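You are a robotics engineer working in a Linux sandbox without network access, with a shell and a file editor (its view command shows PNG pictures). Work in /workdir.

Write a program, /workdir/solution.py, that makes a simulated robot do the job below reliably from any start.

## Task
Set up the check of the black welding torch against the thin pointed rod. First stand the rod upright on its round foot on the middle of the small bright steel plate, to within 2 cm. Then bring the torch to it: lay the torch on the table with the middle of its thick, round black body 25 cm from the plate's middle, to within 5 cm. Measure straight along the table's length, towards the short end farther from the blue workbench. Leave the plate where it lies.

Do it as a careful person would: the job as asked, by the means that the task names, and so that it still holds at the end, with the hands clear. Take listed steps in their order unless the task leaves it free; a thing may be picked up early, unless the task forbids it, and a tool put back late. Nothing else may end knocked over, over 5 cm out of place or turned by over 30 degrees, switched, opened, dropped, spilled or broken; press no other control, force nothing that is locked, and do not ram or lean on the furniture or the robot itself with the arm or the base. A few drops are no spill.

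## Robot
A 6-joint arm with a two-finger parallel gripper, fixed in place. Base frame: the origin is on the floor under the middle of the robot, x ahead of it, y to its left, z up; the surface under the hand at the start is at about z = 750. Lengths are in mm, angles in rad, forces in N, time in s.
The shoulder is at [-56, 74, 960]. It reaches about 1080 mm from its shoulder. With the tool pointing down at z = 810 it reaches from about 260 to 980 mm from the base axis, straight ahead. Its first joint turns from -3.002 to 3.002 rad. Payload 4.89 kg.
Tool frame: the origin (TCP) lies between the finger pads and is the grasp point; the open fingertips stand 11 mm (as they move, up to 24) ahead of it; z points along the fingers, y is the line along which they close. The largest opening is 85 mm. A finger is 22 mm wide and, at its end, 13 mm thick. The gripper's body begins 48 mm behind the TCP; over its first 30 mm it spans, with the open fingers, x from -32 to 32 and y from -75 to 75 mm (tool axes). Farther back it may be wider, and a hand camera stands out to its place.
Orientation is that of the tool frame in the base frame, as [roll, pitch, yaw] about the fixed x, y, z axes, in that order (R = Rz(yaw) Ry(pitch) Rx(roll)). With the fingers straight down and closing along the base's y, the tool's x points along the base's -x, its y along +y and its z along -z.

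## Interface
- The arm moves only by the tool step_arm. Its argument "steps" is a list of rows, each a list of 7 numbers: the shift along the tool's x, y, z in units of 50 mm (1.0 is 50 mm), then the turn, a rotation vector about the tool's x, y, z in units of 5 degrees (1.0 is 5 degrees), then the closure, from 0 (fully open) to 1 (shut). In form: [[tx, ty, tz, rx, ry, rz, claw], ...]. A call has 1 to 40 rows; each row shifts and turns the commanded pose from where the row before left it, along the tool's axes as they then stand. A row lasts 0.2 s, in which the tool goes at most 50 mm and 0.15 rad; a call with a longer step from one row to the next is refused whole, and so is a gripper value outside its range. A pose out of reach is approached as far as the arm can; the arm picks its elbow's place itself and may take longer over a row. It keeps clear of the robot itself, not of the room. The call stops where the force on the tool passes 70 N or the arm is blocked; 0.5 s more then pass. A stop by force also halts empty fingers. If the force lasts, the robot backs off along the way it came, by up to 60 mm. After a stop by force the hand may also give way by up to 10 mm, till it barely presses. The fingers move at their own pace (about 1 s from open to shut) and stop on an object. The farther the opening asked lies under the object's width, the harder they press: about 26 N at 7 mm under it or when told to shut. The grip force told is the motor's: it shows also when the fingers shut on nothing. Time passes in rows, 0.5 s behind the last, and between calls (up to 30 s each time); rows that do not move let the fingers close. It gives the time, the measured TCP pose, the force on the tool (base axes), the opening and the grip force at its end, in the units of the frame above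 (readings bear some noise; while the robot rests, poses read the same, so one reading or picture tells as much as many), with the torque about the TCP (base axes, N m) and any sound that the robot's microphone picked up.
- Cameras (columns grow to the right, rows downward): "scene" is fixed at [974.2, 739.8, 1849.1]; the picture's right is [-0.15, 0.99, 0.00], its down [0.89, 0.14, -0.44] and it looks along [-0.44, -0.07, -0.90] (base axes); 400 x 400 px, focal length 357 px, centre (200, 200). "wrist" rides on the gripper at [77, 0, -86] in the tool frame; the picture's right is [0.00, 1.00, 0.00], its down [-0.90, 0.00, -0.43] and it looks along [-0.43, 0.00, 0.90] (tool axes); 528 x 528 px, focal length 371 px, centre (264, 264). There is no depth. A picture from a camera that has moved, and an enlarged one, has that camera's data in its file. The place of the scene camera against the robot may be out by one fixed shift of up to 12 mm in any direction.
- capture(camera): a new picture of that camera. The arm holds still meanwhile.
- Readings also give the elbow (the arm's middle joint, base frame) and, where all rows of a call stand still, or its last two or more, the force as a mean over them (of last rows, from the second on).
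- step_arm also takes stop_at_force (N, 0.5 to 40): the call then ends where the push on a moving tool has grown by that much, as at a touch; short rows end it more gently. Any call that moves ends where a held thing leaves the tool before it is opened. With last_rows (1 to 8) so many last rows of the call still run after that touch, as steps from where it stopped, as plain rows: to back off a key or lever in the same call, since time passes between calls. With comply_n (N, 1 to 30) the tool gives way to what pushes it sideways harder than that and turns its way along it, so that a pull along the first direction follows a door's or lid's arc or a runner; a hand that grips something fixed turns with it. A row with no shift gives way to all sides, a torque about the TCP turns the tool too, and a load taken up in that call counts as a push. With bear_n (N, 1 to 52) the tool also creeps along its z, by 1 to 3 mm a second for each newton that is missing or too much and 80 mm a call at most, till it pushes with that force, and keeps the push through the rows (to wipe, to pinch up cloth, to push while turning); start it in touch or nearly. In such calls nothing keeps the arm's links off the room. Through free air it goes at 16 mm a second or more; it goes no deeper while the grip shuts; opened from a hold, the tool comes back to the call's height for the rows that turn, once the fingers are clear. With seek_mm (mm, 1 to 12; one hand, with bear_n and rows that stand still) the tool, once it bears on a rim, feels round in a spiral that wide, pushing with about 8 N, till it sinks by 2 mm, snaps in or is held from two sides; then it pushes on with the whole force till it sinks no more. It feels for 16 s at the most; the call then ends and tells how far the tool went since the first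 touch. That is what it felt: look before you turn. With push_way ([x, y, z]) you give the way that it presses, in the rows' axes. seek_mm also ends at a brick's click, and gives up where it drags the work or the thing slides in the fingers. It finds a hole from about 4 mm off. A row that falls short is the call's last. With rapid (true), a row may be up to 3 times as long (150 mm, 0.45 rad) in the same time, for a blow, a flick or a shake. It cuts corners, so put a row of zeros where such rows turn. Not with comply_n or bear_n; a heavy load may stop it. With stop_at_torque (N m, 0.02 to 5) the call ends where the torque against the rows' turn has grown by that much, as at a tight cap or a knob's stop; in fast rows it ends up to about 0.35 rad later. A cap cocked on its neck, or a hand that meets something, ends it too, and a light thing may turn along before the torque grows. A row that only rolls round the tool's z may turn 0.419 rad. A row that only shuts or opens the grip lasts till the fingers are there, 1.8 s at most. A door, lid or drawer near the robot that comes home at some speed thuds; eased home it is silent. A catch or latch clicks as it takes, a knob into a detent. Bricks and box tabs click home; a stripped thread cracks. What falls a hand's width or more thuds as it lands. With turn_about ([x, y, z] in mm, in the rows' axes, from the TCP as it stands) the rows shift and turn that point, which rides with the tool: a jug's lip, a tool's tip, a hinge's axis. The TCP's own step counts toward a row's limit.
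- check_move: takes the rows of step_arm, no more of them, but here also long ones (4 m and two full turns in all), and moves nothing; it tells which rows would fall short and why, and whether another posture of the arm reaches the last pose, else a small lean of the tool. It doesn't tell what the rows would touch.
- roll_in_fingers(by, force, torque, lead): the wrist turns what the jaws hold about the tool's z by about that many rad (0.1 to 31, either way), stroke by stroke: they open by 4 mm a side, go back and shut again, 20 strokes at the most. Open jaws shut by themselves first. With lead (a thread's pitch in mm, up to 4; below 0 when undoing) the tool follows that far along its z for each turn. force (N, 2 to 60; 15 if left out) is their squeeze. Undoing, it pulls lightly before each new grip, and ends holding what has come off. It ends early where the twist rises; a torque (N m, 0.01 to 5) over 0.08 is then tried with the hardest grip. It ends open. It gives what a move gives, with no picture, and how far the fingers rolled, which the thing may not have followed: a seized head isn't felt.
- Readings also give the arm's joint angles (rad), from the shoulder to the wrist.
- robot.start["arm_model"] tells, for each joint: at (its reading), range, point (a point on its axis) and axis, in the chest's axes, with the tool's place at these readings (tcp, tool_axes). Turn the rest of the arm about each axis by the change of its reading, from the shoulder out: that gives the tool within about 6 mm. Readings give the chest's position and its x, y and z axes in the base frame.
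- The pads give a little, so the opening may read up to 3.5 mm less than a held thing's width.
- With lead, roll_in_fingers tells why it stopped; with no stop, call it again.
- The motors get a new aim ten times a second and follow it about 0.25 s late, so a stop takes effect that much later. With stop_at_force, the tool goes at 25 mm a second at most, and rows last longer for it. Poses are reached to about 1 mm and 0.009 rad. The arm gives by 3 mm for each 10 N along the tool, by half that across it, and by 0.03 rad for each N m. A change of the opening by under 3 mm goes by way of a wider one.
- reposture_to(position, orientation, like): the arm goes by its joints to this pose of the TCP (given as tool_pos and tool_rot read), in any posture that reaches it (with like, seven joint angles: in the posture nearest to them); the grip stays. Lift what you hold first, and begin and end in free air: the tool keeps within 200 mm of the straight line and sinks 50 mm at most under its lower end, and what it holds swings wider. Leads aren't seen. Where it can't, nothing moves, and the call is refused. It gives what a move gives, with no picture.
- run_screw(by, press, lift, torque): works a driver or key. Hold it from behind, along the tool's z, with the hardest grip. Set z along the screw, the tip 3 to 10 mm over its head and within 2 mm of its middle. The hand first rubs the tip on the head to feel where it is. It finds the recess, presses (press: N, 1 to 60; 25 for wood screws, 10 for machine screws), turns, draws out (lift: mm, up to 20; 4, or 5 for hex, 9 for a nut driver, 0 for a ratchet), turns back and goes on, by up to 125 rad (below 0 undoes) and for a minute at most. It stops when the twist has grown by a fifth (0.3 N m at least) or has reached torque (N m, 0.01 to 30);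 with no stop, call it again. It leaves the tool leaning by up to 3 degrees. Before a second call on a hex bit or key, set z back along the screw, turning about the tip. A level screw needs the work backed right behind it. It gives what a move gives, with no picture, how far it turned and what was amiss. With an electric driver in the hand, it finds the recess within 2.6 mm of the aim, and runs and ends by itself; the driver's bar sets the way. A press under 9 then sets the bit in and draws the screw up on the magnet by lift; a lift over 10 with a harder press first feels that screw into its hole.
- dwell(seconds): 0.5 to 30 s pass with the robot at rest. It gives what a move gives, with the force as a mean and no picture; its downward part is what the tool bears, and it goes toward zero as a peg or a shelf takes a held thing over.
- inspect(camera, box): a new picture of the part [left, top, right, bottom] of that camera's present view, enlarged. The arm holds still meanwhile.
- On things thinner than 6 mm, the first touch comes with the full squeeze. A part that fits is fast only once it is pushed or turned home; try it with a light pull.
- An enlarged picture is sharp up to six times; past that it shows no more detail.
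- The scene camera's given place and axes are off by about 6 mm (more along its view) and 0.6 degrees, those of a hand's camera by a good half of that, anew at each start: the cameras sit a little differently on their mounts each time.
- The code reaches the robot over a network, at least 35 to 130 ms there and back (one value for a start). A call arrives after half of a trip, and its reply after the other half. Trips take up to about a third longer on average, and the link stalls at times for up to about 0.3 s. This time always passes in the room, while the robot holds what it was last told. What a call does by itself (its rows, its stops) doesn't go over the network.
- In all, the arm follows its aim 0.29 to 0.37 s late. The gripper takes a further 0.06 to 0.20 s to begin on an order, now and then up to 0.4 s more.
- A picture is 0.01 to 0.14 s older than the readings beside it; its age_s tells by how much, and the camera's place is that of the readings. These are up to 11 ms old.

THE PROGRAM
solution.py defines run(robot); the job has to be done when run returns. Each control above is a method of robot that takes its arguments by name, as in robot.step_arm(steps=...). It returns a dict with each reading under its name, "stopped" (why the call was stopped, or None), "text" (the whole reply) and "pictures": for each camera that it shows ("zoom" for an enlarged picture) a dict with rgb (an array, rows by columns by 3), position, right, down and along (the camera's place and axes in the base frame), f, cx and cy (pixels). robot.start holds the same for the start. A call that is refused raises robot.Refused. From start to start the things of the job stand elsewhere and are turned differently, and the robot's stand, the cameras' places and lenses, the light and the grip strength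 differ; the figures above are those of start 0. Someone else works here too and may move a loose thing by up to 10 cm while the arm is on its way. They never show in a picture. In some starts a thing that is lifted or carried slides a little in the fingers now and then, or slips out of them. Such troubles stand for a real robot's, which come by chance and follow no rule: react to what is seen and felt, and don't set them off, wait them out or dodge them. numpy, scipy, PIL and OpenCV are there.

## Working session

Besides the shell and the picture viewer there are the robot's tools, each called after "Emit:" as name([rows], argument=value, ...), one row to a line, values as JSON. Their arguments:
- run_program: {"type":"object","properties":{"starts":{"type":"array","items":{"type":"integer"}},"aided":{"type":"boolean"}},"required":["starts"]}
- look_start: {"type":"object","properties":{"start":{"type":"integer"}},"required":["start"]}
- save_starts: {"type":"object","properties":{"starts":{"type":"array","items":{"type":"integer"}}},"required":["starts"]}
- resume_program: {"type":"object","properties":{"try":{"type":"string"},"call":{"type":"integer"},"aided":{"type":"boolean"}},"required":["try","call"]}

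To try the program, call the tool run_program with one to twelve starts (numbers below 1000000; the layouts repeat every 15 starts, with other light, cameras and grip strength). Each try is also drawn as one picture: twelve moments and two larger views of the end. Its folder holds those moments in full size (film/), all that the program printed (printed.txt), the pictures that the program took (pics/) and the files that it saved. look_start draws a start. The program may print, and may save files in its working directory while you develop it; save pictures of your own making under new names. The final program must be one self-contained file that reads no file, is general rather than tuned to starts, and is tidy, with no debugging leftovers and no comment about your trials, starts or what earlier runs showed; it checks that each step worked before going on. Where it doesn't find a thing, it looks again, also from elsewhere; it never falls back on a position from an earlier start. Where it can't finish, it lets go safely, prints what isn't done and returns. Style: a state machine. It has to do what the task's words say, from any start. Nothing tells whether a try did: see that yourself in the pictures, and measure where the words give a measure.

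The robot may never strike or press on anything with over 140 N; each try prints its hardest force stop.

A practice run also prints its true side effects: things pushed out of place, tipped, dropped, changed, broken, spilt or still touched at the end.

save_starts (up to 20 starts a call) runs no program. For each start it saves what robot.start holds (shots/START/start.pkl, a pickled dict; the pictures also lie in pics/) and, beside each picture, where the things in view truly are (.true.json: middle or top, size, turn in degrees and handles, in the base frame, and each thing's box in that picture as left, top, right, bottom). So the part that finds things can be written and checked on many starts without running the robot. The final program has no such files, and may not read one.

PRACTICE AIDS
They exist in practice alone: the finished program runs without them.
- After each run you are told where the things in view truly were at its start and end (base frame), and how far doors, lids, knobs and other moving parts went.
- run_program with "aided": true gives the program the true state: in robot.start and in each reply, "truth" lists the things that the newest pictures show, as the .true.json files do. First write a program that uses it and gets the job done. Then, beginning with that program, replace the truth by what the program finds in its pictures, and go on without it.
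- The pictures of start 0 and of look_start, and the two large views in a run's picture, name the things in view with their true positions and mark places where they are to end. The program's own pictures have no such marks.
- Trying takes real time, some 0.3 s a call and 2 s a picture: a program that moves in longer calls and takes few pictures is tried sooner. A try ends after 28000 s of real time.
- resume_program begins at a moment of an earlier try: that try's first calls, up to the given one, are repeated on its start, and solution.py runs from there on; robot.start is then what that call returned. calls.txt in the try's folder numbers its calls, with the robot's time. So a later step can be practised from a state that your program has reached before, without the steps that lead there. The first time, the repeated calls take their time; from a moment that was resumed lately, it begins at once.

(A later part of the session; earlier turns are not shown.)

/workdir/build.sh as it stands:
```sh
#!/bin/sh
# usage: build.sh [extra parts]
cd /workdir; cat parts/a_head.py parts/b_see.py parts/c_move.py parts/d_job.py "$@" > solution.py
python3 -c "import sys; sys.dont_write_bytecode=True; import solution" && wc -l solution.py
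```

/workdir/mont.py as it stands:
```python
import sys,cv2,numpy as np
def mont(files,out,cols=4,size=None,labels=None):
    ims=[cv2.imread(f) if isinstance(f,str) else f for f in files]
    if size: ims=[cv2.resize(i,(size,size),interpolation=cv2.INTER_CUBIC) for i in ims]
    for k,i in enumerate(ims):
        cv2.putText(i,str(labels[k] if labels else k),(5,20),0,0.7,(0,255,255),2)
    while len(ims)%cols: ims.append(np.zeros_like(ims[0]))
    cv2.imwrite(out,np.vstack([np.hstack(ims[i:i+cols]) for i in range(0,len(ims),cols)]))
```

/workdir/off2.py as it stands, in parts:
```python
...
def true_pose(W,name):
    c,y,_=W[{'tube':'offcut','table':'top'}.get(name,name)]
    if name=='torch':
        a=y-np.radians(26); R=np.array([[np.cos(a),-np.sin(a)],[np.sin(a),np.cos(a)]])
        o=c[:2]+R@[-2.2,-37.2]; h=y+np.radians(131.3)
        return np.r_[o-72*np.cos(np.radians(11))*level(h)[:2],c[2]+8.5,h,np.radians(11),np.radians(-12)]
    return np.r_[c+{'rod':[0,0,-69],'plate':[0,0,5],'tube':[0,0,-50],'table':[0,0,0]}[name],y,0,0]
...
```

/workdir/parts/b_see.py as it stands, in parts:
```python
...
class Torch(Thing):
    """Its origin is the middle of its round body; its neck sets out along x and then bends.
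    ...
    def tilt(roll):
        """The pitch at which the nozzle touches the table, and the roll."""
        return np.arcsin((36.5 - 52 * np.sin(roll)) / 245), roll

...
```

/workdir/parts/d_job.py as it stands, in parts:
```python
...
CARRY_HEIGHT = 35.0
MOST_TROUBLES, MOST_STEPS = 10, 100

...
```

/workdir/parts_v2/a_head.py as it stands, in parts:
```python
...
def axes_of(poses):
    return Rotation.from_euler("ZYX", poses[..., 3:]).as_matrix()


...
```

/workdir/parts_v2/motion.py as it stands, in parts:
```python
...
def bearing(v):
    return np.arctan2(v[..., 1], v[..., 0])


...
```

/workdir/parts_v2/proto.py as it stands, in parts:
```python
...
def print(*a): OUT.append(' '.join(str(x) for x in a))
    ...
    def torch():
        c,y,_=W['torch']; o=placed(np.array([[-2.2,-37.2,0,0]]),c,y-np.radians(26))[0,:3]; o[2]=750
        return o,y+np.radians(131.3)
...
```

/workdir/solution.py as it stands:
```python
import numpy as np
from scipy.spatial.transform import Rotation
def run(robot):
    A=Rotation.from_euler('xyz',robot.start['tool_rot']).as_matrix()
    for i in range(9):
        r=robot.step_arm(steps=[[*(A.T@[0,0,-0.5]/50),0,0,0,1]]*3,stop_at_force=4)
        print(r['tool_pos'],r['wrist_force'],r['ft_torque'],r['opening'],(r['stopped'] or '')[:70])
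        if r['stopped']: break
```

Emit:
resume_program(try="034_start42", call=133)

```text
start 42: the program ran to its end; ended at 246 s after 5 calls; force stops 1, the hardest at 70 N; side effects: rod is still touched; picture: runs/036_start42/film.png
truly, at the start (base frame, mm): thin pointed rod middle [533.0, 16.0, 819.0], turned -62.0 degrees; bright test plate middle [788.0, 465.0, 755.0], turned -90.0 degrees; welding torch middle [819.0, -64.0, 789.0], turned -19.0 degrees; welding table top top [600.0, 300.0, 750.0], turned -90.0 degrees; tube offcut middle [240.0, 150.0, 800.0], turned -90.0 degrees; gas nozzle middle [774.0, 91.0, 761.0], turned -19.0 degrees
truly, at the end (base frame, mm): thin pointed rod middle [554.0, 76.0, 819.0], turned -63.0 degrees; bright test plate middle [788.0, 465.0, 755.0], turned -90.0 degrees; welding torch middle [819.0, -64.0, 789.0], turned -19.0 degrees; welding table top top [600.0, 300.0, 750.0], turned -90.0 degrees; gas nozzle middle [774.0, 91.0, 761.0], turned -19.0 degrees; tube offcut middle [240.0, 150.0, 800.0], turned -90.0 degrees
[543.8, 71.4, 881.1] [-0.4, 0.4, -0.7] [0.0, 0.01, -0.05] 5.8 
[543.9, 71.3, 879.6] [0.1, -0.7, -0.1] [-0.02, -0.01, 0.01] 5.8 
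[543.2, 71.2, 877.9] [-0.2, -1.5, 0.4] [0.01, 0.02, -0.01] 5.8 
[543.0, 71.3, 876.4] [-0.3, -0.5, -0.5] [-0.04, 0.05, 0.0] 5.8 
[544.2, 72.0, 874.4] [0.5, 0.1, 0.6] [-0.04, 0.01, -0.02] 5.8 stopped in row 3: the force on the tool passed its limit at 70 N (the
```

```bash
cd /workdir && sed -i 's/^MOST_TROUBLES, MOST_STEPS = 10, 100/MOST_TROUBLES, MOST_STEPS = 14, 130/' parts/d_job.py && ./build.sh && grep -n "MOST_" solution.py && grep -c "truth\|pickle" solution.py; md5sum solution.py
```

```text
1187 solution.py
818:MOST_TROUBLES, MOST_STEPS = 14, 130
903:            if self.troubles > MOST_TROUBLES or step > MOST_STEPS:
0
e4c1fadde7a96ad249075d4bd6c11170  solution.py
```

Emit:
run_program(starts=[120,121,122,123,124,125,126,127,128,129])

```text
start 120: the program ran to its end; ended at 277 s after 145 calls; force stops 0; side effects: none; picture: runs/037_start120/film.png
truly, at the start (base frame, mm): thin pointed rod middle [390.0, 683.0, 819.0], turned -45.0 degrees; bright test plate middle [208.0, 1025.0, 755.0], turned -45.0 degrees; welding torch middle [695.0, 605.0, 789.0], turned 26.0 degrees; welding table top top [283.0, 707.0, 750.0], turned -45.0 degrees; tube offcut middle [223.0, 435.0, 800.0], turned -45.0 degrees
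truly, at the end (base frame, mm): thin pointed rod middle [207.0, 1022.0, 829.0], turned -85.0 degrees; bright test plate middle [208.0, 1024.0, 755.0], turned -45.0 degrees; welding torch middle [298.0, 875.0, 785.0], turned 56.0 degrees; welding table top top [283.0, 707.0, 750.0], turned -45.0 degrees; gas nozzle middle [135.0, 866.0, 764.0], turned 56.0 degrees; tube offcut middle [223.0, 435.0, 800.0], turned -45.0 degrees
PLACE_ROD: the rod hangs by its tip
The rod stands on the middle of the plate, and the torch lies 25 cm from it.

start 121: the program ran to its end; ended at 207 s after 103 calls; force stops 0; side effects: none; picture: runs/037_start121/film.png
truly, at the start (base frame, mm): thin pointed rod middle [667.0, 295.0, 819.0], turned -29.0 degrees; bright test plate middle [535.0, 610.0, 755.0], turned -90.0 degrees; welding torch middle [869.0, -114.0, 789.0], turned -19.0 degrees; welding table top top [650.0, 250.0, 750.0], turned -90.0 degrees; tube offcut middle [332.0, 100.0, 800.0], turned -90.0 degrees
truly, at the end (base frame, mm): thin pointed rod middle [535.0, 608.0, 829.0], turned 5.0 degrees; bright test plate middle [535.0, 610.0, 755.0], turned -90.0 degrees; welding torch middle [493.0, 438.0, 789.0], turned 9.0 degrees; welding table top top [650.0, 250.0, 750.0], turned -90.0 degrees; tube offcut middle [332.0, 100.0, 800.0], turned -90.0 degrees; gas nozzle middle [380.0, 554.0, 761.0], turned 9.0 degrees
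The rod stands on the middle of the plate, and the torch lies 25 cm from it.

start 122: the program ran to its end; ended at 192 s after 103 calls; force stops 0; side effects: none; picture: runs/037_start122/film.png
truly, at the start (base frame, mm): thin pointed rod middle [259.0, 653.0, 819.0], turned 29.0 degrees; bright test plate middle [120.0, 773.0, 755.0], turned -45.0 degrees; welding torch middle [695.0, 534.0, 789.0], turned 26.0 degrees; welding table top top [283.0, 636.0, 750.0], turned -45.0 degrees; tube offcut middle [176.0, 361.0, 800.0], turned -45.0 degrees; gas nozzle middle [553.0, 612.0, 761.0], turned 26.0 degrees
truly, at the end (base frame, mm): thin pointed rod middle [118.0, 772.0, 829.0], turned 42.0 degrees; bright test plate middle [119.0, 772.0, 755.0], turned -45.0 degrees; welding torch middle [213.0, 631.0, 789.0], turned 47.0 degrees; welding table top top [283.0, 636.0, 750.0], turned -45.0 degrees; tube offcut middle [176.0, 361.0, 800.0], turned -45.0 degrees; gas nozzle middle [53.0, 653.0, 761.0], turned 47.0 degrees
The rod stands on the middle of the plate, and the torch lies 25 cm from it.

start 123: the program ran to its end; ended at 457 s after 237 calls; force stops 0; side effects: none; picture: runs/037_start123/film.png
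truly, at the start (base frame, mm): thin pointed rod middle [358.0, 625.0, 819.0], turned 21.0 degrees; bright test plate middle [160.0, 1049.0, 755.0], turned -45.0 degrees; welding torch middle [695.0, 534.0, 789.0], turned 26.0 degrees; welding table top top [283.0, 636.0, 750.0], turned -45.0 degrees; tube offcut middle [133.0, 404.0, 800.0], turned -45.0 degrees
truly, at the end (base frame, mm): thin pointed rod middle [160.0, 1050.0, 829.0], turned 38.0 degrees; bright test plate middle [160.0, 1049.0, 755.0], turned -45.0 degrees; welding torch middle [257.0, 903.0, 785.0], turned 56.0 degrees; welding table top top [283.0, 636.0, 750.0], turned -45.0 degrees; gas nozzle middle [94.0, 895.0, 764.0], turned 56.0 degrees
PLACE_ROD: the rod hangs by its tip
PLACE_ROD: the arm did not get there (stopped in row 17: the force on the tool changed by as much as was asked; the commanded pose now lies on the row's line, as far along as the tool got)
PLACE_ROD: the arm did not get there (stopped in row 3: the force on the tool changed by as much as was asked; the commanded pose now lies on the row's line, as far along as the tool got)
The rod stands on the middle of the plate, and the torch lies 25 cm from it.

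start 124: the program ran to its end; ended at 209 s after 101 calls; force stops 0; side effects: none; picture: runs/037_start124/film.png
truly, at the start (base frame, mm): thin pointed rod middle [498.0, 136.0, 819.0], turned -131.0 degrees; bright test plate middle [746.0, 511.0, 755.0], turned -90.0 degrees; welding torch middle [819.0, -164.0, 789.0], turned -19.0 degrees; welding table top top [600.0, 200.0, 750.0], turned -90.0 degrees; tube offcut middle [330.0, 11.0, 800.0], turned -90.0 degrees; gas nozzle middle [774.0, -9.0, 761.0], turned -19.0 degrees
truly, at the end (base frame, mm): thin pointed rod middle [745.0, 512.0, 829.0], turned -111.0 degrees; bright test plate middle [746.0, 511.0, 755.0], turned -90.0 degrees; welding torch middle [694.0, 337.0, 789.0], turned 12.0 degrees; welding table top top [600.0, 200.0, 750.0], turned -90.0 degrees; gas nozzle middle [576.0, 447.0, 761.0], turned 12.0 degrees
The rod stands on the middle of the plate, and the torch lies 25 cm from it.

start 125: the program ran to its end; ended at 204 s after 101 calls; force stops 0; side effects: none; picture: runs/037_start125/film.png
truly, at the start (base frame, mm): thin pointed rod middle [441.0, 684.0, 819.0], turned 130.0 degrees; bright test plate middle [189.0, 1063.0, 755.0], turned -45.0 degrees; welding torch middle [695.0, 604.0, 789.0], turned 26.0 degrees; welding table top top [283.0, 707.0, 750.0], turned -45.0 degrees; tube offcut middle [159.0, 449.0, 800.0], turned -45.0 degrees
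truly, at the end (base frame, mm): thin pointed rod middle [190.0, 1060.0, 829.0], turned 137.0 degrees; bright test plate middle [189.0, 1063.0, 755.0], turned -45.0 degrees; welding torch middle [280.0, 911.0, 789.0], turned 56.0 degrees; welding table top top [283.0, 707.0, 750.0], turned -45.0 degrees; gas nozzle middle [118.0, 908.0, 761.0], turned 56.0 degrees
The rod stands on the middle of the plate, and the torch lies 25 cm from it.

start 126: the program ran to its end; ended at 189 s after 103 calls; force stops 0; side effects: none; picture: runs/037_start126/film.png
truly, at the start (base frame, mm): thin pointed rod middle [466.0, 638.0, 819.0], turned -76.0 degrees; bright test plate middle [315.0, 921.0, 755.0], turned -45.0 degrees; welding torch middle [695.0, 534.0, 789.0], turned 26.0 degrees; welding table top top [283.0, 637.0, 750.0], turned -45.0 degrees; tube offcut middle [121.0, 416.0, 800.0], turned -45.0 degrees
truly, at the end (base frame, mm): thin pointed rod middle [316.0, 921.0, 829.0], turned -60.0 degrees; bright test plate middle [315.0, 921.0, 755.0], turned -45.0 degrees; welding torch middle [406.0, 765.0, 789.0], turned 55.0 degrees; welding table top top [283.0, 637.0, 750.0], turned -45.0 degrees; gas nozzle middle [244.0, 766.0, 761.0], turned 55.0 degrees
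The rod stands on the middle of the plate, and the torch lies 25 cm from it.

start 127: the program ran to its end; ended at 280 s after 145 calls; force stops 0; side effects: none; picture: runs/037_start127/film.png
truly, at the start (base frame, mm): thin pointed rod middle [288.0, 645.0, 819.0], turned 121.0 degrees; bright test plate middle [141.0, 957.0, 755.0], turned -45.0 degrees; welding torch middle [730.0, 498.0, 789.0], turned 26.0 degrees; welding table top top [318.0, 601.0, 750.0], turned -45.0 degrees; tube offcut middle [328.0, 399.0, 800.0], turned -45.0 degrees
truly, at the end (base frame, mm): thin pointed rod middle [142.0, 958.0, 829.0], turned 93.0 degrees; bright test plate middle [141.0, 957.0, 755.0], turned -45.0 degrees; welding torch middle [227.0, 800.0, 789.0], turned 56.0 degrees; welding table top top [318.0, 601.0, 750.0], turned -45.0 degrees; tube offcut middle [328.0, 399.0, 800.0], turned -45.0 degrees; gas nozzle middle [65.0, 799.0, 761.0], turned 56.0 degrees
PLACE_ROD: the rod hangs by its tip
The rod stands on the middle of the plate, and the torch lies 25 cm from it.

start 128: the program ran to its end; ended at 229 s after 102 calls; force stops 0; side effects: none; picture: runs/037_start128/film.png
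truly, at the start (base frame, mm): thin pointed rod middle [398.0, 85.0, 819.0], turned -137.0 degrees; bright test plate middle [415.0, 578.0, 755.0], turned -90.0 degrees; welding torch middle [819.0, -114.0, 789.0], turned -19.0 degrees; welding table top top [600.0, 250.0, 750.0], turned -90.0 degrees; tube offcut middle [265.0, 100.0, 800.0], turned -90.0 degrees
truly, at the end (base frame, mm): thin pointed rod middle [413.0, 578.0, 829.0], turned -167.0 degrees; bright test plate middle [415.0, 578.0, 755.0], turned -90.0 degrees; welding torch middle [370.0, 402.0, 796.0], turned -3.0 degrees; welding table top top [600.0, 250.0, 750.0], turned -90.0 degrees; tube offcut middle [265.0, 100.0, 800.0], turned -90.0 degrees; gas nozzle middle [283.0, 538.0, 767.0], turned -3.0 degrees
The rod stands on the middle of the plate, and the torch lies 25 cm from it.

start 129: the program ran to its end; ended at 268 s after 147 calls; force stops 0; side effects: none; picture: runs/037_start129/film.png
truly, at the start (base frame, mm): thin pointed rod middle [384.0, 759.0, 819.0], turned 77.0 degrees; bright test plate middle [248.0, 984.0, 755.0], turned -45.0 degrees; welding torch middle [660.0, 569.0, 789.0], turned 26.0 degrees; welding table top top [247.0, 672.0, 750.0], turned -45.0 degrees; tube offcut middle [140.0, 352.0, 800.0], turned -45.0 degrees
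truly, at the end (base frame, mm): thin pointed rod middle [248.0, 983.0, 829.0], turned 99.0 degrees; bright test plate middle [248.0, 984.0, 755.0], turned -45.0 degrees; welding torch middle [343.0, 812.0, 796.0], turned 50.0 degrees; welding table top top [247.0, 672.0, 750.0], turned -45.0 degrees; gas nozzle middle [182.0, 824.0, 767.0], turned 50.0 degrees
PLACE_ROD: the rod hangs by its tip
The rod stands on the middle of the plate, and the torch lies 25 cm from it.
```

```bash
cd /workdir && cat > meas.py <<'EOF'
import numpy as np,sys
def level(h): return np.array([np.cos(h),np.sin(h)])
def row(n,rod,plate,plate0,torch,yaw,table_yaw):
    y=np.radians(yaw); a=y-np.radians(26); R=np.array([[np.cos(a),-np.sin(a)],[np.sin(a),np.cos(a)]])
    body=np.array(torch[:2])+R@[-2.2,-37.2]-72*np.cos(np.radians(11))*level(y+np.radians(131.3))
    ax=level(np.radians(table_yaw)); d=body-plate
    print(n,'rod off %.0f mm, z %d | plate moved %.0f | torch along %.0f across %.0f -> %.0f mm from goal'%(np.linalg.norm(np.array(rod[:2])-plate),rod[2],np.linalg.norm(np.array(plate)-plate0),d@ax,ax[0]*d[1]-ax[1]*d[0],np.linalg.norm(d-250*ax)))
if __name__=='__main__':
  for r in [(120,(207,1022,829),(208,1024),(208,1025),(298,875),56,-45),(121,(535,608,829),(535,610),(535,610),(493,438),9,-90),
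  (122,(118,772,829),(119,772),(120,773),(213,631),47,-45),(123,(160,1050,829),(160,1049),(160,1049),(257,903),56,-45),
  (124,(745,512,829),(746,511),(746,511),(694,337),12,-90),(125,(190,1060,829),(189,1063),(189,1063),(280,911),56,-45),
  (126,(316,921,829),(315,921),(315,921),(406,765),55,-45),(127,(142,958,829),(141,957),(141,957),(227,800),56,-45),
  (128,(413,578,829),(415,578),(415,578),(370,402),-3,-90),(129,(248,983,829),(248,984),(248,984),(343,812),50,-45)]: row(*r)
EOF
python3 meas.py; ls runs/037_start123 runs/037_start123/pics | head -30
```

```text
120 rod off 2 mm, z 829 | plate moved 1 | torch along 248 across 2 -> 3 mm from goal
121 rod off 2 mm, z 829 | plate moved 0 | torch along 252 across -1 -> 2 mm from goal
122 rod off 1 mm, z 829 | plate moved 1 | torch along 251 across -2 -> 2 mm from goal
123 rod off 1 mm, z 829 | plate moved 0 | torch along 250 across 10 -> 10 mm from goal
124 rod off 1 mm, z 829 | plate moved 0 | torch along 252 across -6 -> 7 mm from goal
125 rod off 3 mm, z 829 | plate moved 0 | torch along 250 across 1 -> 1 mm from goal
126 rod off 1 mm, z 829 | plate moved 0 | torch along 254 across -3 -> 5 mm from goal
127 rod off 1 mm, z 829 | plate moved 0 | torch along 250 across -6 -> 6 mm from goal
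128 rod off 2 mm, z 829 | plate moved 0 | torch along 263 across -21 -> 25 mm from goal
129 rod off 1 mm, z 829 | plate moved 0 | torch along 272 across -19 -> 29 mm from goal
runs/037_start123:
calls.txt
film
film.png
pics
printed.txt
solution.py

runs/037_start123/pics:
000_scene.json
000_scene.png
000_wrist.json
000_wrist.png
001_scene.json
001_scene.png
002_wrist.json
002_wrist.png
006_wrist.json
006_wrist.png
007_zoom.json
007_zoom.png
010_wrist.json
010_wrist.png
011_zoom.json
011_zoom.png
015_wrist.json
015_wrist.png
016_zoom.json
016_zoom.png
019_wrist.json
```

View /workdir/runs/037_start123/film.png

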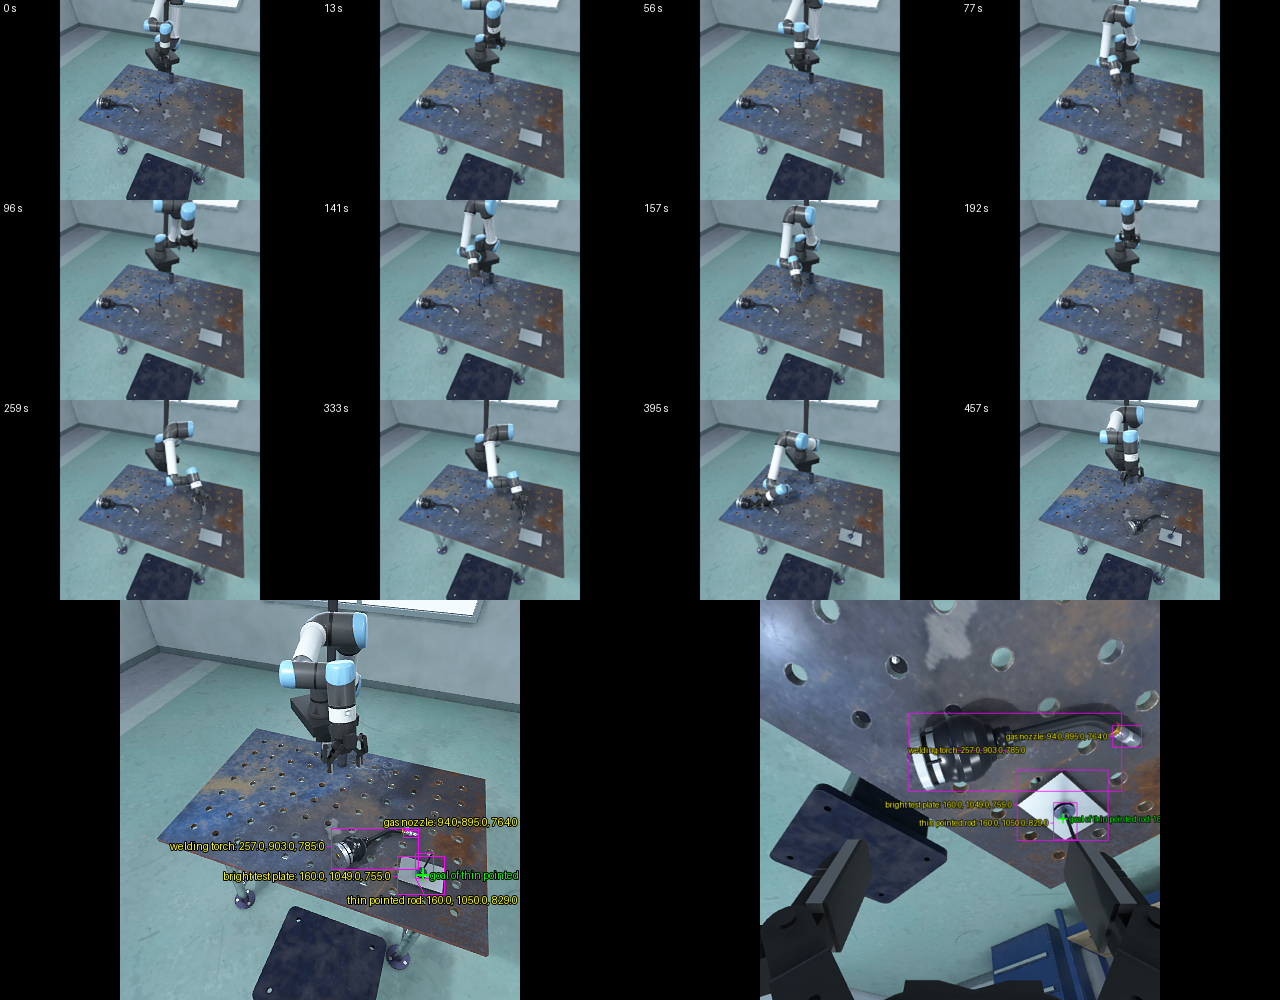

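View /workdir/runs/037_start128/film.png

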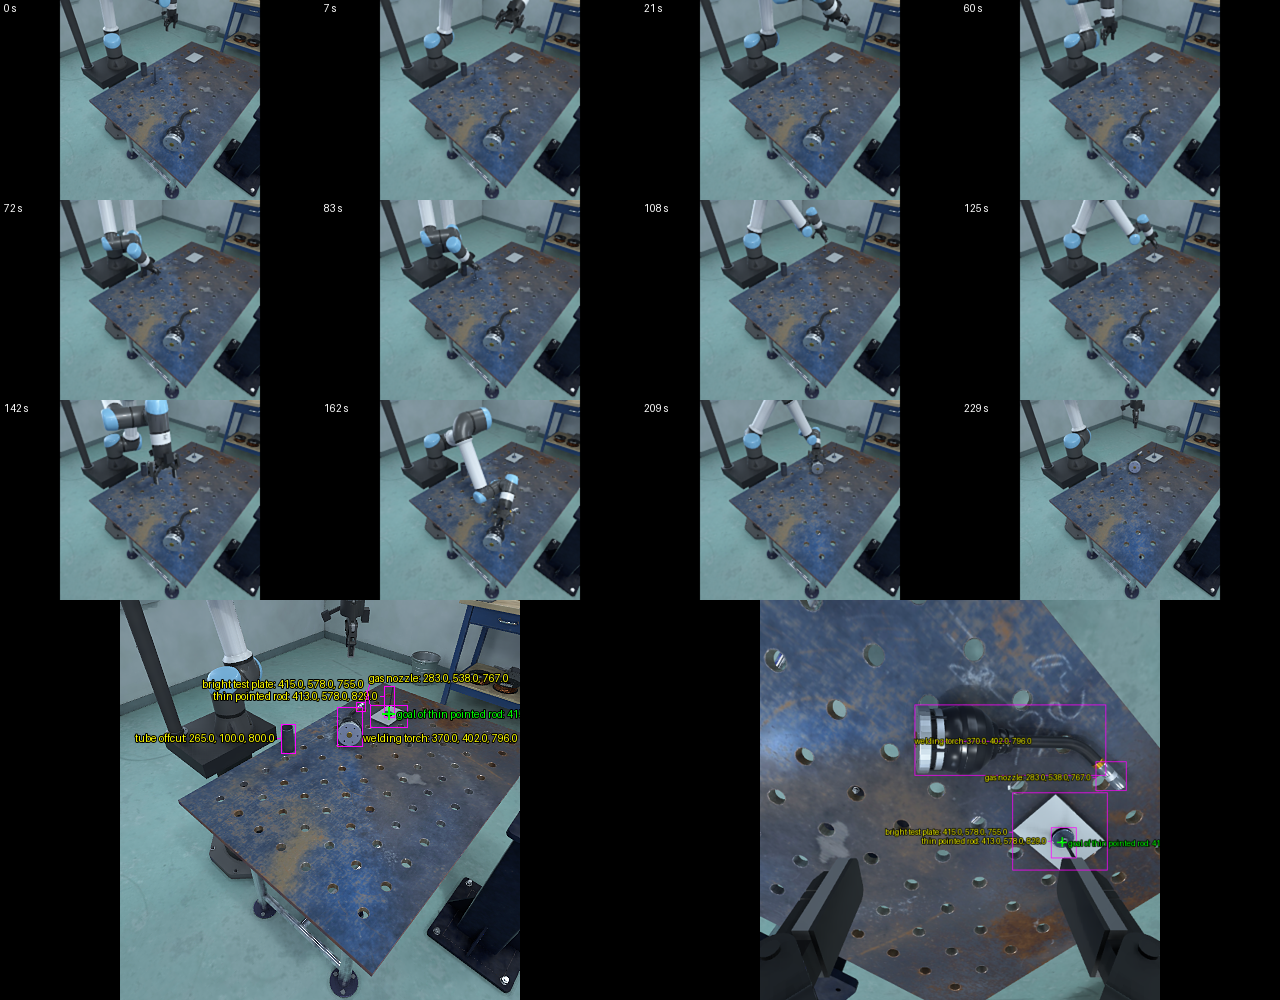

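```bash
cd /workdir && cat > meas2.py <<'EOF'
from off2 import *
# the torch's reported middle and its nozzle, in its own axes, from a start pose
W={'torch':(np.array([695,534,789.]),np.radians(26),92)}; p0=true_pose(W,'torch'); p0[4:]=Torch.tilt(np.radians(-14))
own=(np.array([[695,534,789.],[553,612,761.]])-p0[:3])@axes_of(p0)
def row(n,rod,plate,torch,nozzle,table_yaw):
    T=np.array([torch,nozzle],float); h=bearing(T[1]-T[0])+0.1
    f=least_squares(lambda x:(np.r_[x[:2],797.5]+own@axes_of(np.r_[0,0,0,x[2:]]).T-T).ravel(),[*(T[0]-80*level(h))[:2],h,0.2,-0.24],x_scale=[1,1,.01,.01,.01])
    ax=level(np.radians(table_yaw))[:2]; d=f.x[:2]-plate
    print(n,'rod off %.0f z %d | torch along %.0f across %.0f -> %.0f mm off (pitch %.0f roll %.0f, resid %.1f)'%(np.linalg.norm(np.array(rod[:2])-plate),rod[2],d@ax,ax[0]*d[1]-ax[1]*d[0],np.linalg.norm(d-250*ax),*np.degrees(f.x[3:]),np.abs(f.fun).max()))
if __name__=='__main__':
    row(120,(207,1022,829),(208,1024),(298,875,785),(135,866,764),-45)
    row(121,(535,608,829),(535,610),(493,438,789),(380,554,761),-90)
    row(123,(160,1050,829),(160,1049),(257,903,785),(94,895,764),-45)
    row(128,(413,578,829),(415,578),(370,402,796),(283,538,767),-90)
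    row(129,(248,983,829),(248,984),(343,812,796),(182,824,767),-45)
EOF
python3 meas2.py; python3 - <<'EOF'
import glob,sys
sys.path.insert(0,'/workdir')
from mont import *
import cv2
ims=[]
for s in (128,129):
    f=sorted(glob.glob(f'/workdir/runs/037_start{s}/pics/*.png'))
    ims+=[cv2.imread(x) for x in f[-6:]]; print([x.split('/')[-1] for x in f[-6:]])
mont(ims,'/workdir/v/a.png',cols=6,size=330)
EOF
```

```text
120 rod off 2 z 829 | torch along 246 across 4 -> 6 mm off (pitch 7 roll 2, resid 0.1)
121 rod off 2 z 829 | torch along 252 across -1 -> 2 mm off (pitch 12 roll -14, resid 0.0)
123 rod off 1 z 829 | torch along 249 across 11 -> 11 mm off (pitch 7 roll 2, resid 0.1)
128 rod off 2 z 829 | torch along 262 across -17 -> 21 mm off (pitch 14 roll -32, resid 0.2)
129 rod off 1 z 829 | torch along 270 across -15 -> 25 mm off (pitch 14 roll -32, resid 0.2)
['114_wrist.png', '115_zoom.png', '118_wrist.png', '119_zoom.png', '120_wrist.png', '121_zoom.png']
['164_wrist.png', '165_zoom.png', '168_wrist.png', '169_zoom.png', '170_wrist.png', '171_zoom.png']
```

View /workdir/v/a.png

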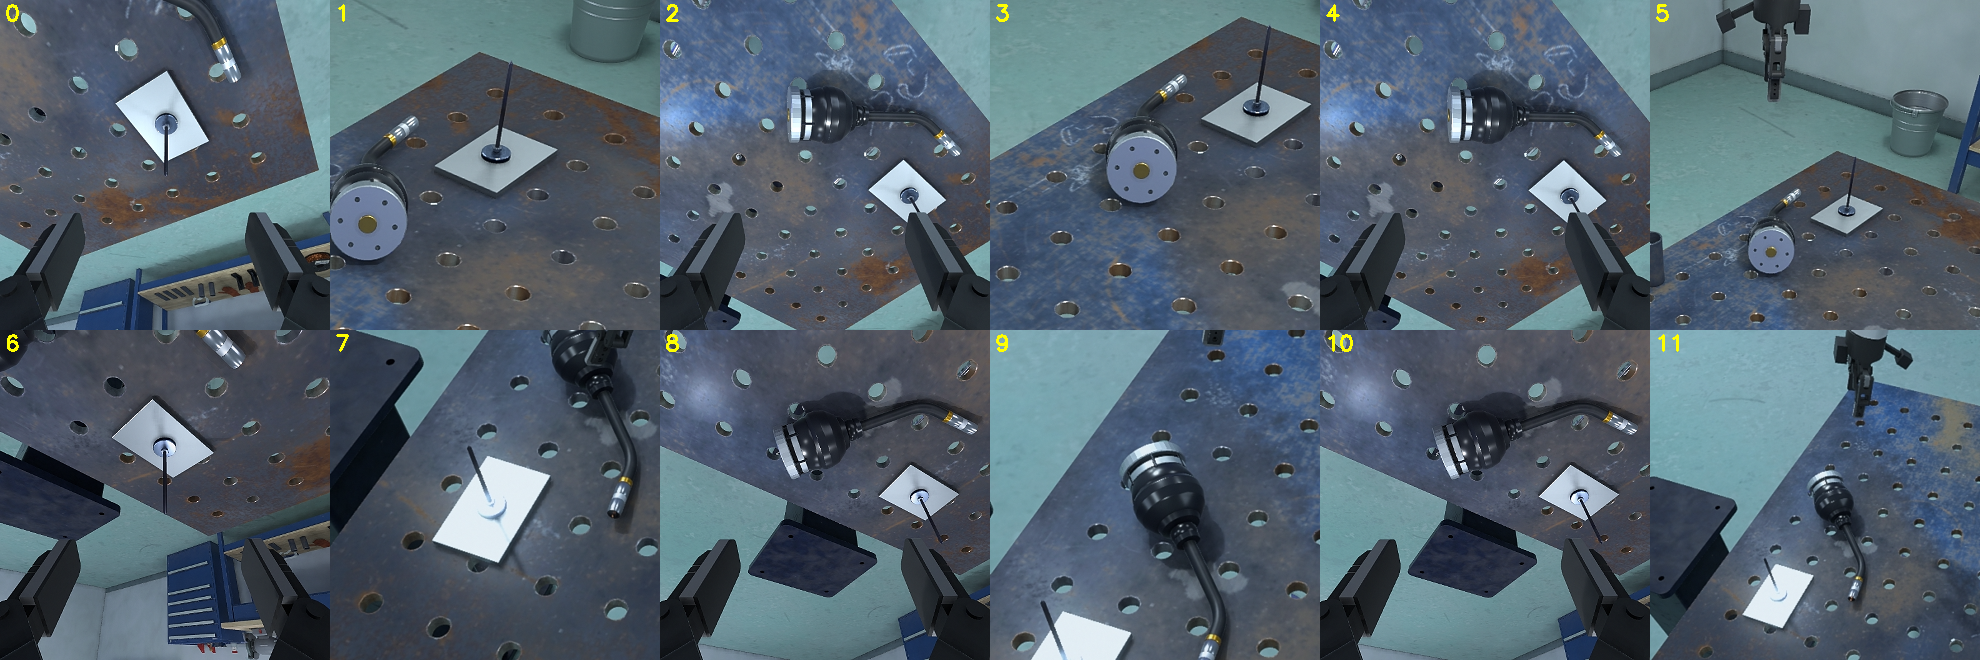

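Emit:
run_program(starts=[130,131,132,133,134,5003,20411,77777,314159,500008,654321,999990])

```text
start 130: the program ran to its end; ended at 204 s after 103 calls; force stops 0; side effects: none; picture: runs/038_start130/film.png
truly, at the start (base frame, mm): thin pointed rod middle [528.0, 407.0, 819.0], turned -18.0 degrees; bright test plate middle [218.0, 743.0, 755.0], turned -45.0 degrees; welding torch middle [695.0, 534.0, 789.0], turned 26.0 degrees; welding table top top [283.0, 636.0, 750.0], turned -45.0 degrees; tube offcut middle [250.0, 287.0, 800.0], turned -45.0 degrees
truly, at the end (base frame, mm): thin pointed rod middle [219.0, 743.0, 829.0], turned 19.0 degrees; bright test plate middle [218.0, 743.0, 755.0], turned -45.0 degrees; welding torch middle [316.0, 606.0, 788.0], turned 47.0 degrees; welding table top top [283.0, 636.0, 750.0], turned -45.0 degrees; tube offcut middle [250.0, 287.0, 800.0], turned -45.0 degrees; gas nozzle middle [156.0, 629.0, 760.0], turned 47.0 degrees
The rod stands on the middle of the plate, and the torch lies 25 cm from it.

start 131: the program ran to its end; ended at 210 s after 103 calls; force stops 0; side effects: none; picture: runs/038_start131/film.png
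truly, at the start (base frame, mm): thin pointed rod middle [274.0, 510.0, 819.0], turned 68.0 degrees; bright test plate middle [97.0, 906.0, 755.0], turned -45.0 degrees; welding torch middle [730.0, 498.0, 789.0], turned 26.0 degrees; welding table top top [318.0, 601.0, 750.0], turned -45.0 degrees; tube offcut middle [256.0, 327.0, 800.0], turned -45.0 degrees; gas nozzle middle [589.0, 576.0, 761.0], turned 26.0 degrees
truly, at the end (base frame, mm): thin pointed rod middle [98.0, 905.0, 829.0], turned 104.0 degrees; bright test plate middle [97.0, 905.0, 755.0], turned -45.0 degrees; welding torch middle [187.0, 753.0, 789.0], turned 56.0 degrees; welding table top top [318.0, 601.0, 750.0], turned -45.0 degrees; gas nozzle middle [25.0, 749.0, 761.0], turned 56.0 degrees; tube offcut middle [256.0, 327.0, 800.0], turned -45.0 degrees
The rod stands on the middle of the plate, and the torch lies 25 cm from it.

start 132: the program ran to its end; ended at 193 s after 103 calls; force stops 0; side effects: none; picture: runs/038_start132/film.png
truly, at the start (base frame, mm): thin pointed rod middle [533.0, 16.0, 819.0], turned -62.0 degrees; bright test plate middle [788.0, 465.0, 755.0], turned -90.0 degrees; welding torch middle [819.0, -64.0, 789.0], turned -19.0 degrees; welding table top top [600.0, 300.0, 750.0], turned -90.0 degrees; tube offcut middle [240.0, 150.0, 800.0], turned -90.0 degrees
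truly, at the end (base frame, mm): thin pointed rod middle [785.0, 463.0, 829.0], turned -32.0 degrees; bright test plate middle [788.0, 465.0, 755.0], turned -90.0 degrees; welding torch middle [741.0, 291.0, 789.0], turned 11.0 degrees; welding table top top [600.0, 300.0, 750.0], turned -90.0 degrees; gas nozzle middle [626.0, 405.0, 761.0], turned 11.0 degrees
The rod stands on the middle of the plate, and the torch lies 25 cm from it.

start 133: the program ran to its end; ended at 190 s after 101 calls; force stops 0; side effects: none; picture: runs/038_start133/film.png
truly, at the start (base frame, mm): thin pointed rod middle [301.0, 694.0, 819.0], turned -85.0 degrees; bright test plate middle [194.0, 854.0, 755.0], turned -45.0 degrees; welding torch middle [660.0, 569.0, 789.0], turned 26.0 degrees; welding table top top [247.0, 672.0, 750.0], turned -45.0 degrees
truly, at the end (base frame, mm): thin pointed rod middle [195.0, 852.0, 829.0], turned -77.0 degrees; bright test plate middle [194.0, 853.0, 755.0], turned -45.0 degrees; welding torch middle [288.0, 711.0, 789.0], turned 47.0 degrees; welding table top top [247.0, 672.0, 750.0], turned -45.0 degrees; tube offcut middle [125.0, 412.0, 800.0], turned -45.0 degrees; gas nozzle middle [127.0, 734.0, 761.0], turned 47.0 degrees
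The rod stands on the middle of the plate, and the torch lies 25 cm from it.

start 134: the program ran to its end; ended at 198 s after 103 calls; force stops 0; side effects: none; picture: runs/038_start134/film.png
truly, at the start (base frame, mm): thin pointed rod middle [336.0, 606.0, 819.0], turned -148.0 degrees; bright test plate middle [179.0, 989.0, 755.0], turned -45.0 degrees; welding torch middle [695.0, 534.0, 789.0], turned 26.0 degrees; welding table top top [283.0, 636.0, 750.0], turned -45.0 degrees; tube offcut middle [245.0, 386.0, 800.0], turned -45.0 degrees; gas nozzle middle [553.0, 612.0, 761.0], turned 26.0 degrees
truly, at the end (base frame, mm): thin pointed rod middle [179.0, 987.0, 829.0], turned -130.0 degrees; bright test plate middle [179.0, 989.0, 755.0], turned -45.0 degrees; welding torch middle [269.0, 832.0, 789.0], turned 54.0 degrees; welding table top top [283.0, 636.0, 750.0], turned -45.0 degrees; gas nozzle middle [107.0, 835.0, 761.0], turned 54.0 degrees; tube offcut middle [245.0, 386.0, 800.0], turned -45.0 degrees
The rod stands on the middle of the plate, and the torch lies 25 cm from it.

start 5003: the program ran to its end; ended at 216 s after 104 calls; force stops 0; side effects: none; picture: runs/038_start5003/film.png
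truly, at the start (base frame, mm): thin pointed rod middle [398.0, 85.0, 819.0], turned -137.0 degrees; bright test plate middle [415.0, 578.0, 755.0], turned -90.0 degrees; welding torch middle [819.0, -114.0, 789.0], turned -19.0 degrees; welding table top top [600.0, 250.0, 750.0], turned -90.0 degrees
truly, at the end (base frame, mm): thin pointed rod middle [416.0, 580.0, 829.0], turned -169.0 degrees; bright test plate middle [415.0, 578.0, 755.0], turned -90.0 degrees; welding torch middle [379.0, 414.0, 789.0], turned 3.0 degrees; welding table top top [600.0, 250.0, 750.0], turned -90.0 degrees; tube offcut middle [265.0, 100.0, 800.0], turned -90.0 degrees; gas nozzle middle [280.0, 542.0, 761.0], turned 3.0 degrees
The rod stands on the middle of the plate, and the torch lies 25 cm from it.

start 20411: the program ran to its end; ended at 200 s after 101 calls; force stops 0; side effects: none; picture: runs/038_start20411/film.png
truly, at the start (base frame, mm): thin pointed rod middle [274.0, 510.0, 819.0], turned 68.0 degrees; bright test plate middle [97.0, 906.0, 755.0], turned -45.0 degrees; welding torch middle [730.0, 498.0, 789.0], turned 26.0 degrees; welding table top top [318.0, 601.0, 750.0], turned -45.0 degrees; tube offcut middle [256.0, 327.0, 800.0], turned -45.0 degrees
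truly, at the end (base frame, mm): thin pointed rod middle [98.0, 905.0, 829.0], turned 103.0 degrees; bright test plate middle [97.0, 905.0, 755.0], turned -45.0 degrees; welding torch middle [188.0, 751.0, 789.0], turned 57.0 degrees; welding table top top [318.0, 601.0, 750.0], turned -45.0 degrees; gas nozzle middle [27.0, 747.0, 761.0], turned 57.0 degrees; tube offcut middle [256.0, 327.0, 800.0], turned -45.0 degrees
The rod stands on the middle of the plate, and the torch lies 25 cm from it.

start 77777: the program ran to its end; ended at 190 s after 101 calls; force stops 0; side effects: none; picture: runs/038_start77777/film.png
truly, at the start (base frame, mm): thin pointed rod middle [259.0, 653.0, 819.0], turned 29.0 degrees; bright test plate middle [119.0, 773.0, 755.0], turned -45.0 degrees; welding torch middle [695.0, 534.0, 789.0], turned 26.0 degrees; welding table top top [283.0, 637.0, 750.0], turned -45.0 degrees; gas nozzle middle [553.0, 612.0, 761.0], turned 26.0 degrees; tube offcut middle [176.0, 361.0, 800.0], turned -45.0 degrees
truly, at the end (base frame, mm): thin pointed rod middle [120.0, 774.0, 828.0], turned 42.0 degrees; bright test plate middle [119.0, 773.0, 755.0], turned -45.0 degrees; welding torch middle [214.0, 635.0, 789.0], turned 47.0 degrees; welding table top top [283.0, 637.0, 750.0], turned -45.0 degrees; tube offcut middle [176.0, 361.0, 800.0], turned -45.0 degrees; gas nozzle middle [54.0, 658.0, 761.0], turned 47.0 degrees
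The rod stands on the middle of the plate, and the torch lies 25 cm from it.

start 314159: the program ran to its end; ended at 196 s after 101 calls; force stops 0; side effects: none; picture: runs/038_start314159/film.png
truly, at the start (base frame, mm): thin pointed rod middle [336.0, 606.0, 819.0], turned -148.0 degrees; bright test plate middle [179.0, 989.0, 755.0], turned -45.0 degrees; welding torch middle [695.0, 534.0, 789.0], turned 26.0 degrees; welding table top top [283.0, 637.0, 750.0], turned -45.0 degrees; tube offcut middle [245.0, 386.0, 800.0], turned -45.0 degrees
truly, at the end (base frame, mm): thin pointed rod middle [178.0, 991.0, 829.0], turned -131.0 degrees; bright test plate middle [178.0, 989.0, 755.0], turned -45.0 degrees; welding torch middle [269.0, 837.0, 789.0], turned 56.0 degrees; welding table top top [283.0, 637.0, 750.0], turned -45.0 degrees; gas nozzle middle [107.0, 835.0, 761.0], turned 56.0 degrees; tube offcut middle [245.0, 386.0, 800.0], turned -45.0 degrees
The rod stands on the middle of the plate, and the torch lies 25 cm from it.

start 500008: the program ran to its end; ended at 182 s after 101 calls; force stops 0; side effects: none; picture: runs/038_start500008/film.png
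truly, at the start (base frame, mm): thin pointed rod middle [301.0, 694.0, 819.0], turned -85.0 degrees; bright test plate middle [194.0, 853.0, 755.0], turned -45.0 degrees; welding torch middle [660.0, 569.0, 789.0], turned 26.0 degrees; welding table top top [247.0, 672.0, 750.0], turned -45.0 degrees; gas nozzle middle [518.0, 647.0, 761.0], turned 26.0 degrees; tube offcut middle [125.0, 412.0, 800.0], turned -45.0 degrees
truly, at the end (base frame, mm): thin pointed rod middle [193.0, 853.0, 829.0], turned -78.0 degrees; bright test plate middle [194.0, 853.0, 755.0], turned -45.0 degrees; welding torch middle [288.0, 713.0, 789.0], turned 47.0 degrees; welding table top top [247.0, 672.0, 750.0], turned -45.0 degrees; tube offcut middle [125.0, 412.0, 800.0], turned -45.0 degrees; gas nozzle middle [128.0, 737.0, 761.0], turned 47.0 degrees
The rod stands on the middle of the plate, and the torch lies 25 cm from it.

start 654321: the program ran to its end; ended at 185 s after 103 calls; force stops 0; side effects: none; picture: runs/038_start654321/film.png
truly, at the start (base frame, mm): thin pointed rod middle [466.0, 638.0, 819.0], turned -76.0 degrees; bright test plate middle [315.0, 921.0, 755.0], turned -45.0 degrees; welding torch middle [695.0, 534.0, 789.0], turned 26.0 degrees; welding table top top [283.0, 637.0, 750.0], turned -45.0 degrees; gas nozzle middle [553.0, 612.0, 761.0], turned 26.0 degrees; tube offcut middle [121.0, 416.0, 800.0], turned -45.0 degrees
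truly, at the end (base frame, mm): thin pointed rod middle [315.0, 919.0, 829.0], turned -59.0 degrees; bright test plate middle [315.0, 921.0, 755.0], turned -45.0 degrees; welding torch middle [403.0, 767.0, 789.0], turned 56.0 degrees; welding table top top [283.0, 637.0, 750.0], turned -45.0 degrees; gas nozzle middle [241.0, 764.0, 761.0], turned 56.0 degrees
The rod stands on the middle of the plate, and the torch lies 25 cm from it.

start 999990: the program ran to its end; ended at 208 s after 101 calls; force stops 0; side effects: none; picture: runs/038_start999990/film.png
truly, at the start (base frame, mm): thin pointed rod middle [390.0, 683.0, 819.0], turned -45.0 degrees; bright test plate middle [209.0, 1025.0, 755.0], turned -45.0 degrees; welding torch middle [695.0, 604.0, 789.0], turned 26.0 degrees; welding table top top [283.0, 707.0, 750.0], turned -45.0 degrees; tube offcut middle [223.0, 435.0, 800.0], turned -45.0 degrees
truly, at the end (base frame, mm): thin pointed rod middle [209.0, 1023.0, 829.0], turned -73.0 degrees; bright test plate middle [209.0, 1024.0, 755.0], turned -45.0 degrees; welding torch middle [297.0, 871.0, 789.0], turned 58.0 degrees; welding table top top [283.0, 707.0, 750.0], turned -45.0 degrees; gas nozzle middle [135.0, 863.0, 761.0], turned 58.0 degrees; tube offcut middle [223.0, 435.0, 800.0], turned -45.0 degrees
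The rod stands on the middle of the plate, and the torch lies 25 cm from it.
```

```bash
cd /workdir && python3 - <<'EOF'
from meas2 import *
for r in [(130,(219,743,829),(218,743),(316,606,788),(156,629,760),-45),(131,(98,905,829),(97,905),(187,753,789),(25,749,761),-45),
(132,(785,463,829),(788,465),(741,291,789),(626,405,761),-90),(133,(195,852,829),(194,853),(288,711,789),(127,734,761),-45),
(134,(179,987,829),(179,989),(269,832,789),(107,835,761),-45),(5003,(416,580,829),(415,578),(379,414,789),(280,542,761),-90),
(20411,(98,905,829),(97,905),(188,751,789),(27,747,761),-45),(77777,(120,774,828),(119,773),(214,635,789),(54,658,761),-45),
(314159,(178,991,829),(178,989),(269,837,789),(107,835,761),-45),(500008,(193,853,829),(194,853),(288,713,789),(128,737,761),-45),
(654321,(315,919,829),(315,921),(403,767,789),(241,764,761),-45),(999990,(209,1023,829),(209,1024),(297,871,789),(135,863,761),-45)]: row(*r)
ims=[];lab=[]
for d in sorted(glob.glob('runs/037*')+glob.glob('runs/038*')):
    ims.append(cv2.imread(d+'/film.png')[600:1000,760:1160]); lab.append(d.split('start')[1])
mont(ims,'v/a.png',cols=6,size=320,labels=lab)
EOF
md5sum solution.py runs/038_start130/solution.py runs/037_start120/solution.py; grep -n "#" solution.py | cut -c1-150; grep -c . runs/03[78]*/printed.txt | grep -v ":1$"
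```

```text
130 rod off 1 z 829 | torch along 251 across 3 -> 3 mm off (pitch 11 roll -12, resid 0.2)
131 rod off 1 z 829 | torch along 250 across 1 -> 1 mm off (pitch 12 roll -14, resid 0.0)
132 rod off 4 z 829 | torch along 253 across -4 -> 5 mm off (pitch 12 roll -14, resid 0.0)
133 rod off 1 z 829 | torch along 251 across -3 -> 4 mm off (pitch 11 roll -14, resid 0.3)
134 rod off 2 z 829 | torch along 255 across -6 -> 8 mm off (pitch 12 roll -14, resid 0.0)
5003 rod off 2 z 829 | torch along 248 across -4 -> 4 mm off (pitch 12 roll -14, resid 0.1)
20411 rod off 1 z 829 | torch along 252 across 0 -> 2 mm off (pitch 12 roll -14, resid 0.5)
77777 rod off 1 z 828 | torch along 250 across 0 -> 1 mm off (pitch 12 roll -14, resid 0.2)
314159 rod off 2 z 829 | torch along 251 across 0 -> 1 mm off (pitch 12 roll -14, resid 0.0)
500008 rod off 1 z 829 | torch along 250 across -2 -> 2 mm off (pitch 12 roll -14, resid 0.1)
654321 rod off 2 z 829 | torch along 250 across -3 -> 3 mm off (pitch 12 roll -14, resid 0.0)
999990 rod off 1 z 829 | torch along 248 across 0 -> 2 mm off (pitch 12 roll -14, resid 0.1)
e4c1fadde7a96ad249075d4bd6c11170  solution.py
e4c1fadde7a96ad249075d4bd6c11170  runs/038_start130/solution.py
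e4c1fadde7a96ad249075d4bd6c11170  runs/037_start120/solution.py
32:# ------------------------------------------------------------------------------- geometry
33:# A thing's pose is [x, y, z, heading, pitch, roll]. The room it takes up is a set of balls,
34:# each [x, y, z, radius].
35:# A hand pose is [x, y, z, heading, lean]: the jaws close horizontally, the camera is on the
36:# side opposite to the heading, and the fingers lean from straight down towards the heading.
105:# ------------------------------------------------------------------- outlines in pictures
164:    worst = -1.0    # what a point counts where the tone is the wrong way round
278:# ----------------------------------------------------------------------------- the things
281:TABLE = Rectangle(1200, 800, 80, 1, "green", 0.5, worst=-0.1)    # its origin is the middle of its top
400:        self.rolls = np.radians([-14, -166, -31, -149, 13, 167])    # when let go of, it may roll a little
435:    # Where it lies, it glints.
482:        lying = self.lying_shaft.ranked(lying[np.abs(off_edge).mean(1) > 15], views, 5)    # the edge glints too
501:# --------------------------------------------------------------------- camera calibration
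594:# -------------------------------------------------------------------------------- the arm
596:ARM_MARGIN = 15.0    # the arm's links feel nothing, so they keep farther off things than the hand
618:        self.pole = np.array([[-60, -220, self.hub[2] + z, 68] for z in range(-100, 500, 40)])    # on the stand
677:        self.opening = FULL_OPENING    # what the fingers are told
678:        self.load = NO_BALLS           # what is held, in tool axes
751:            # A tight start or goal may be left and reached, but the way widens from there.
813:# -------------------------------------------------------------------------------- the job
816:ROD_TOLERANCE, TORCH_TOLERANCE = 12.0, 30.0    # tighter than asked, as the cameras err a little
820:# Along the table and across it from its middle, and the heading and the lean in degrees.
821:# The first and the last stop look out over the table's ends.
828:    point: np.ndarray     # where it is held, in its own axes
829:    lean: float           # of the hand, likewise
830:    depth: float          # how far that point lies ahead of the TCP
831:    width: float          # what the fingers shut on
832:    opening: float        # the fingers' opening to come and go with
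833:    stand_offs: tuple     # the stops on that way, each (back, up)
834:    touch: float          # the force that tells of a touch
893:        self.away = None         # along the table, away from the workbench
912:    # ---- states
1046:    # ---- looking
1086:    # ---- planning
1118:    # ---- handling
runs/037_start120/printed.txt:2
runs/037_start123/printed.txt:4
runs/037_start127/printed.txt:2
runs/037_start129/printed.txt:2
```

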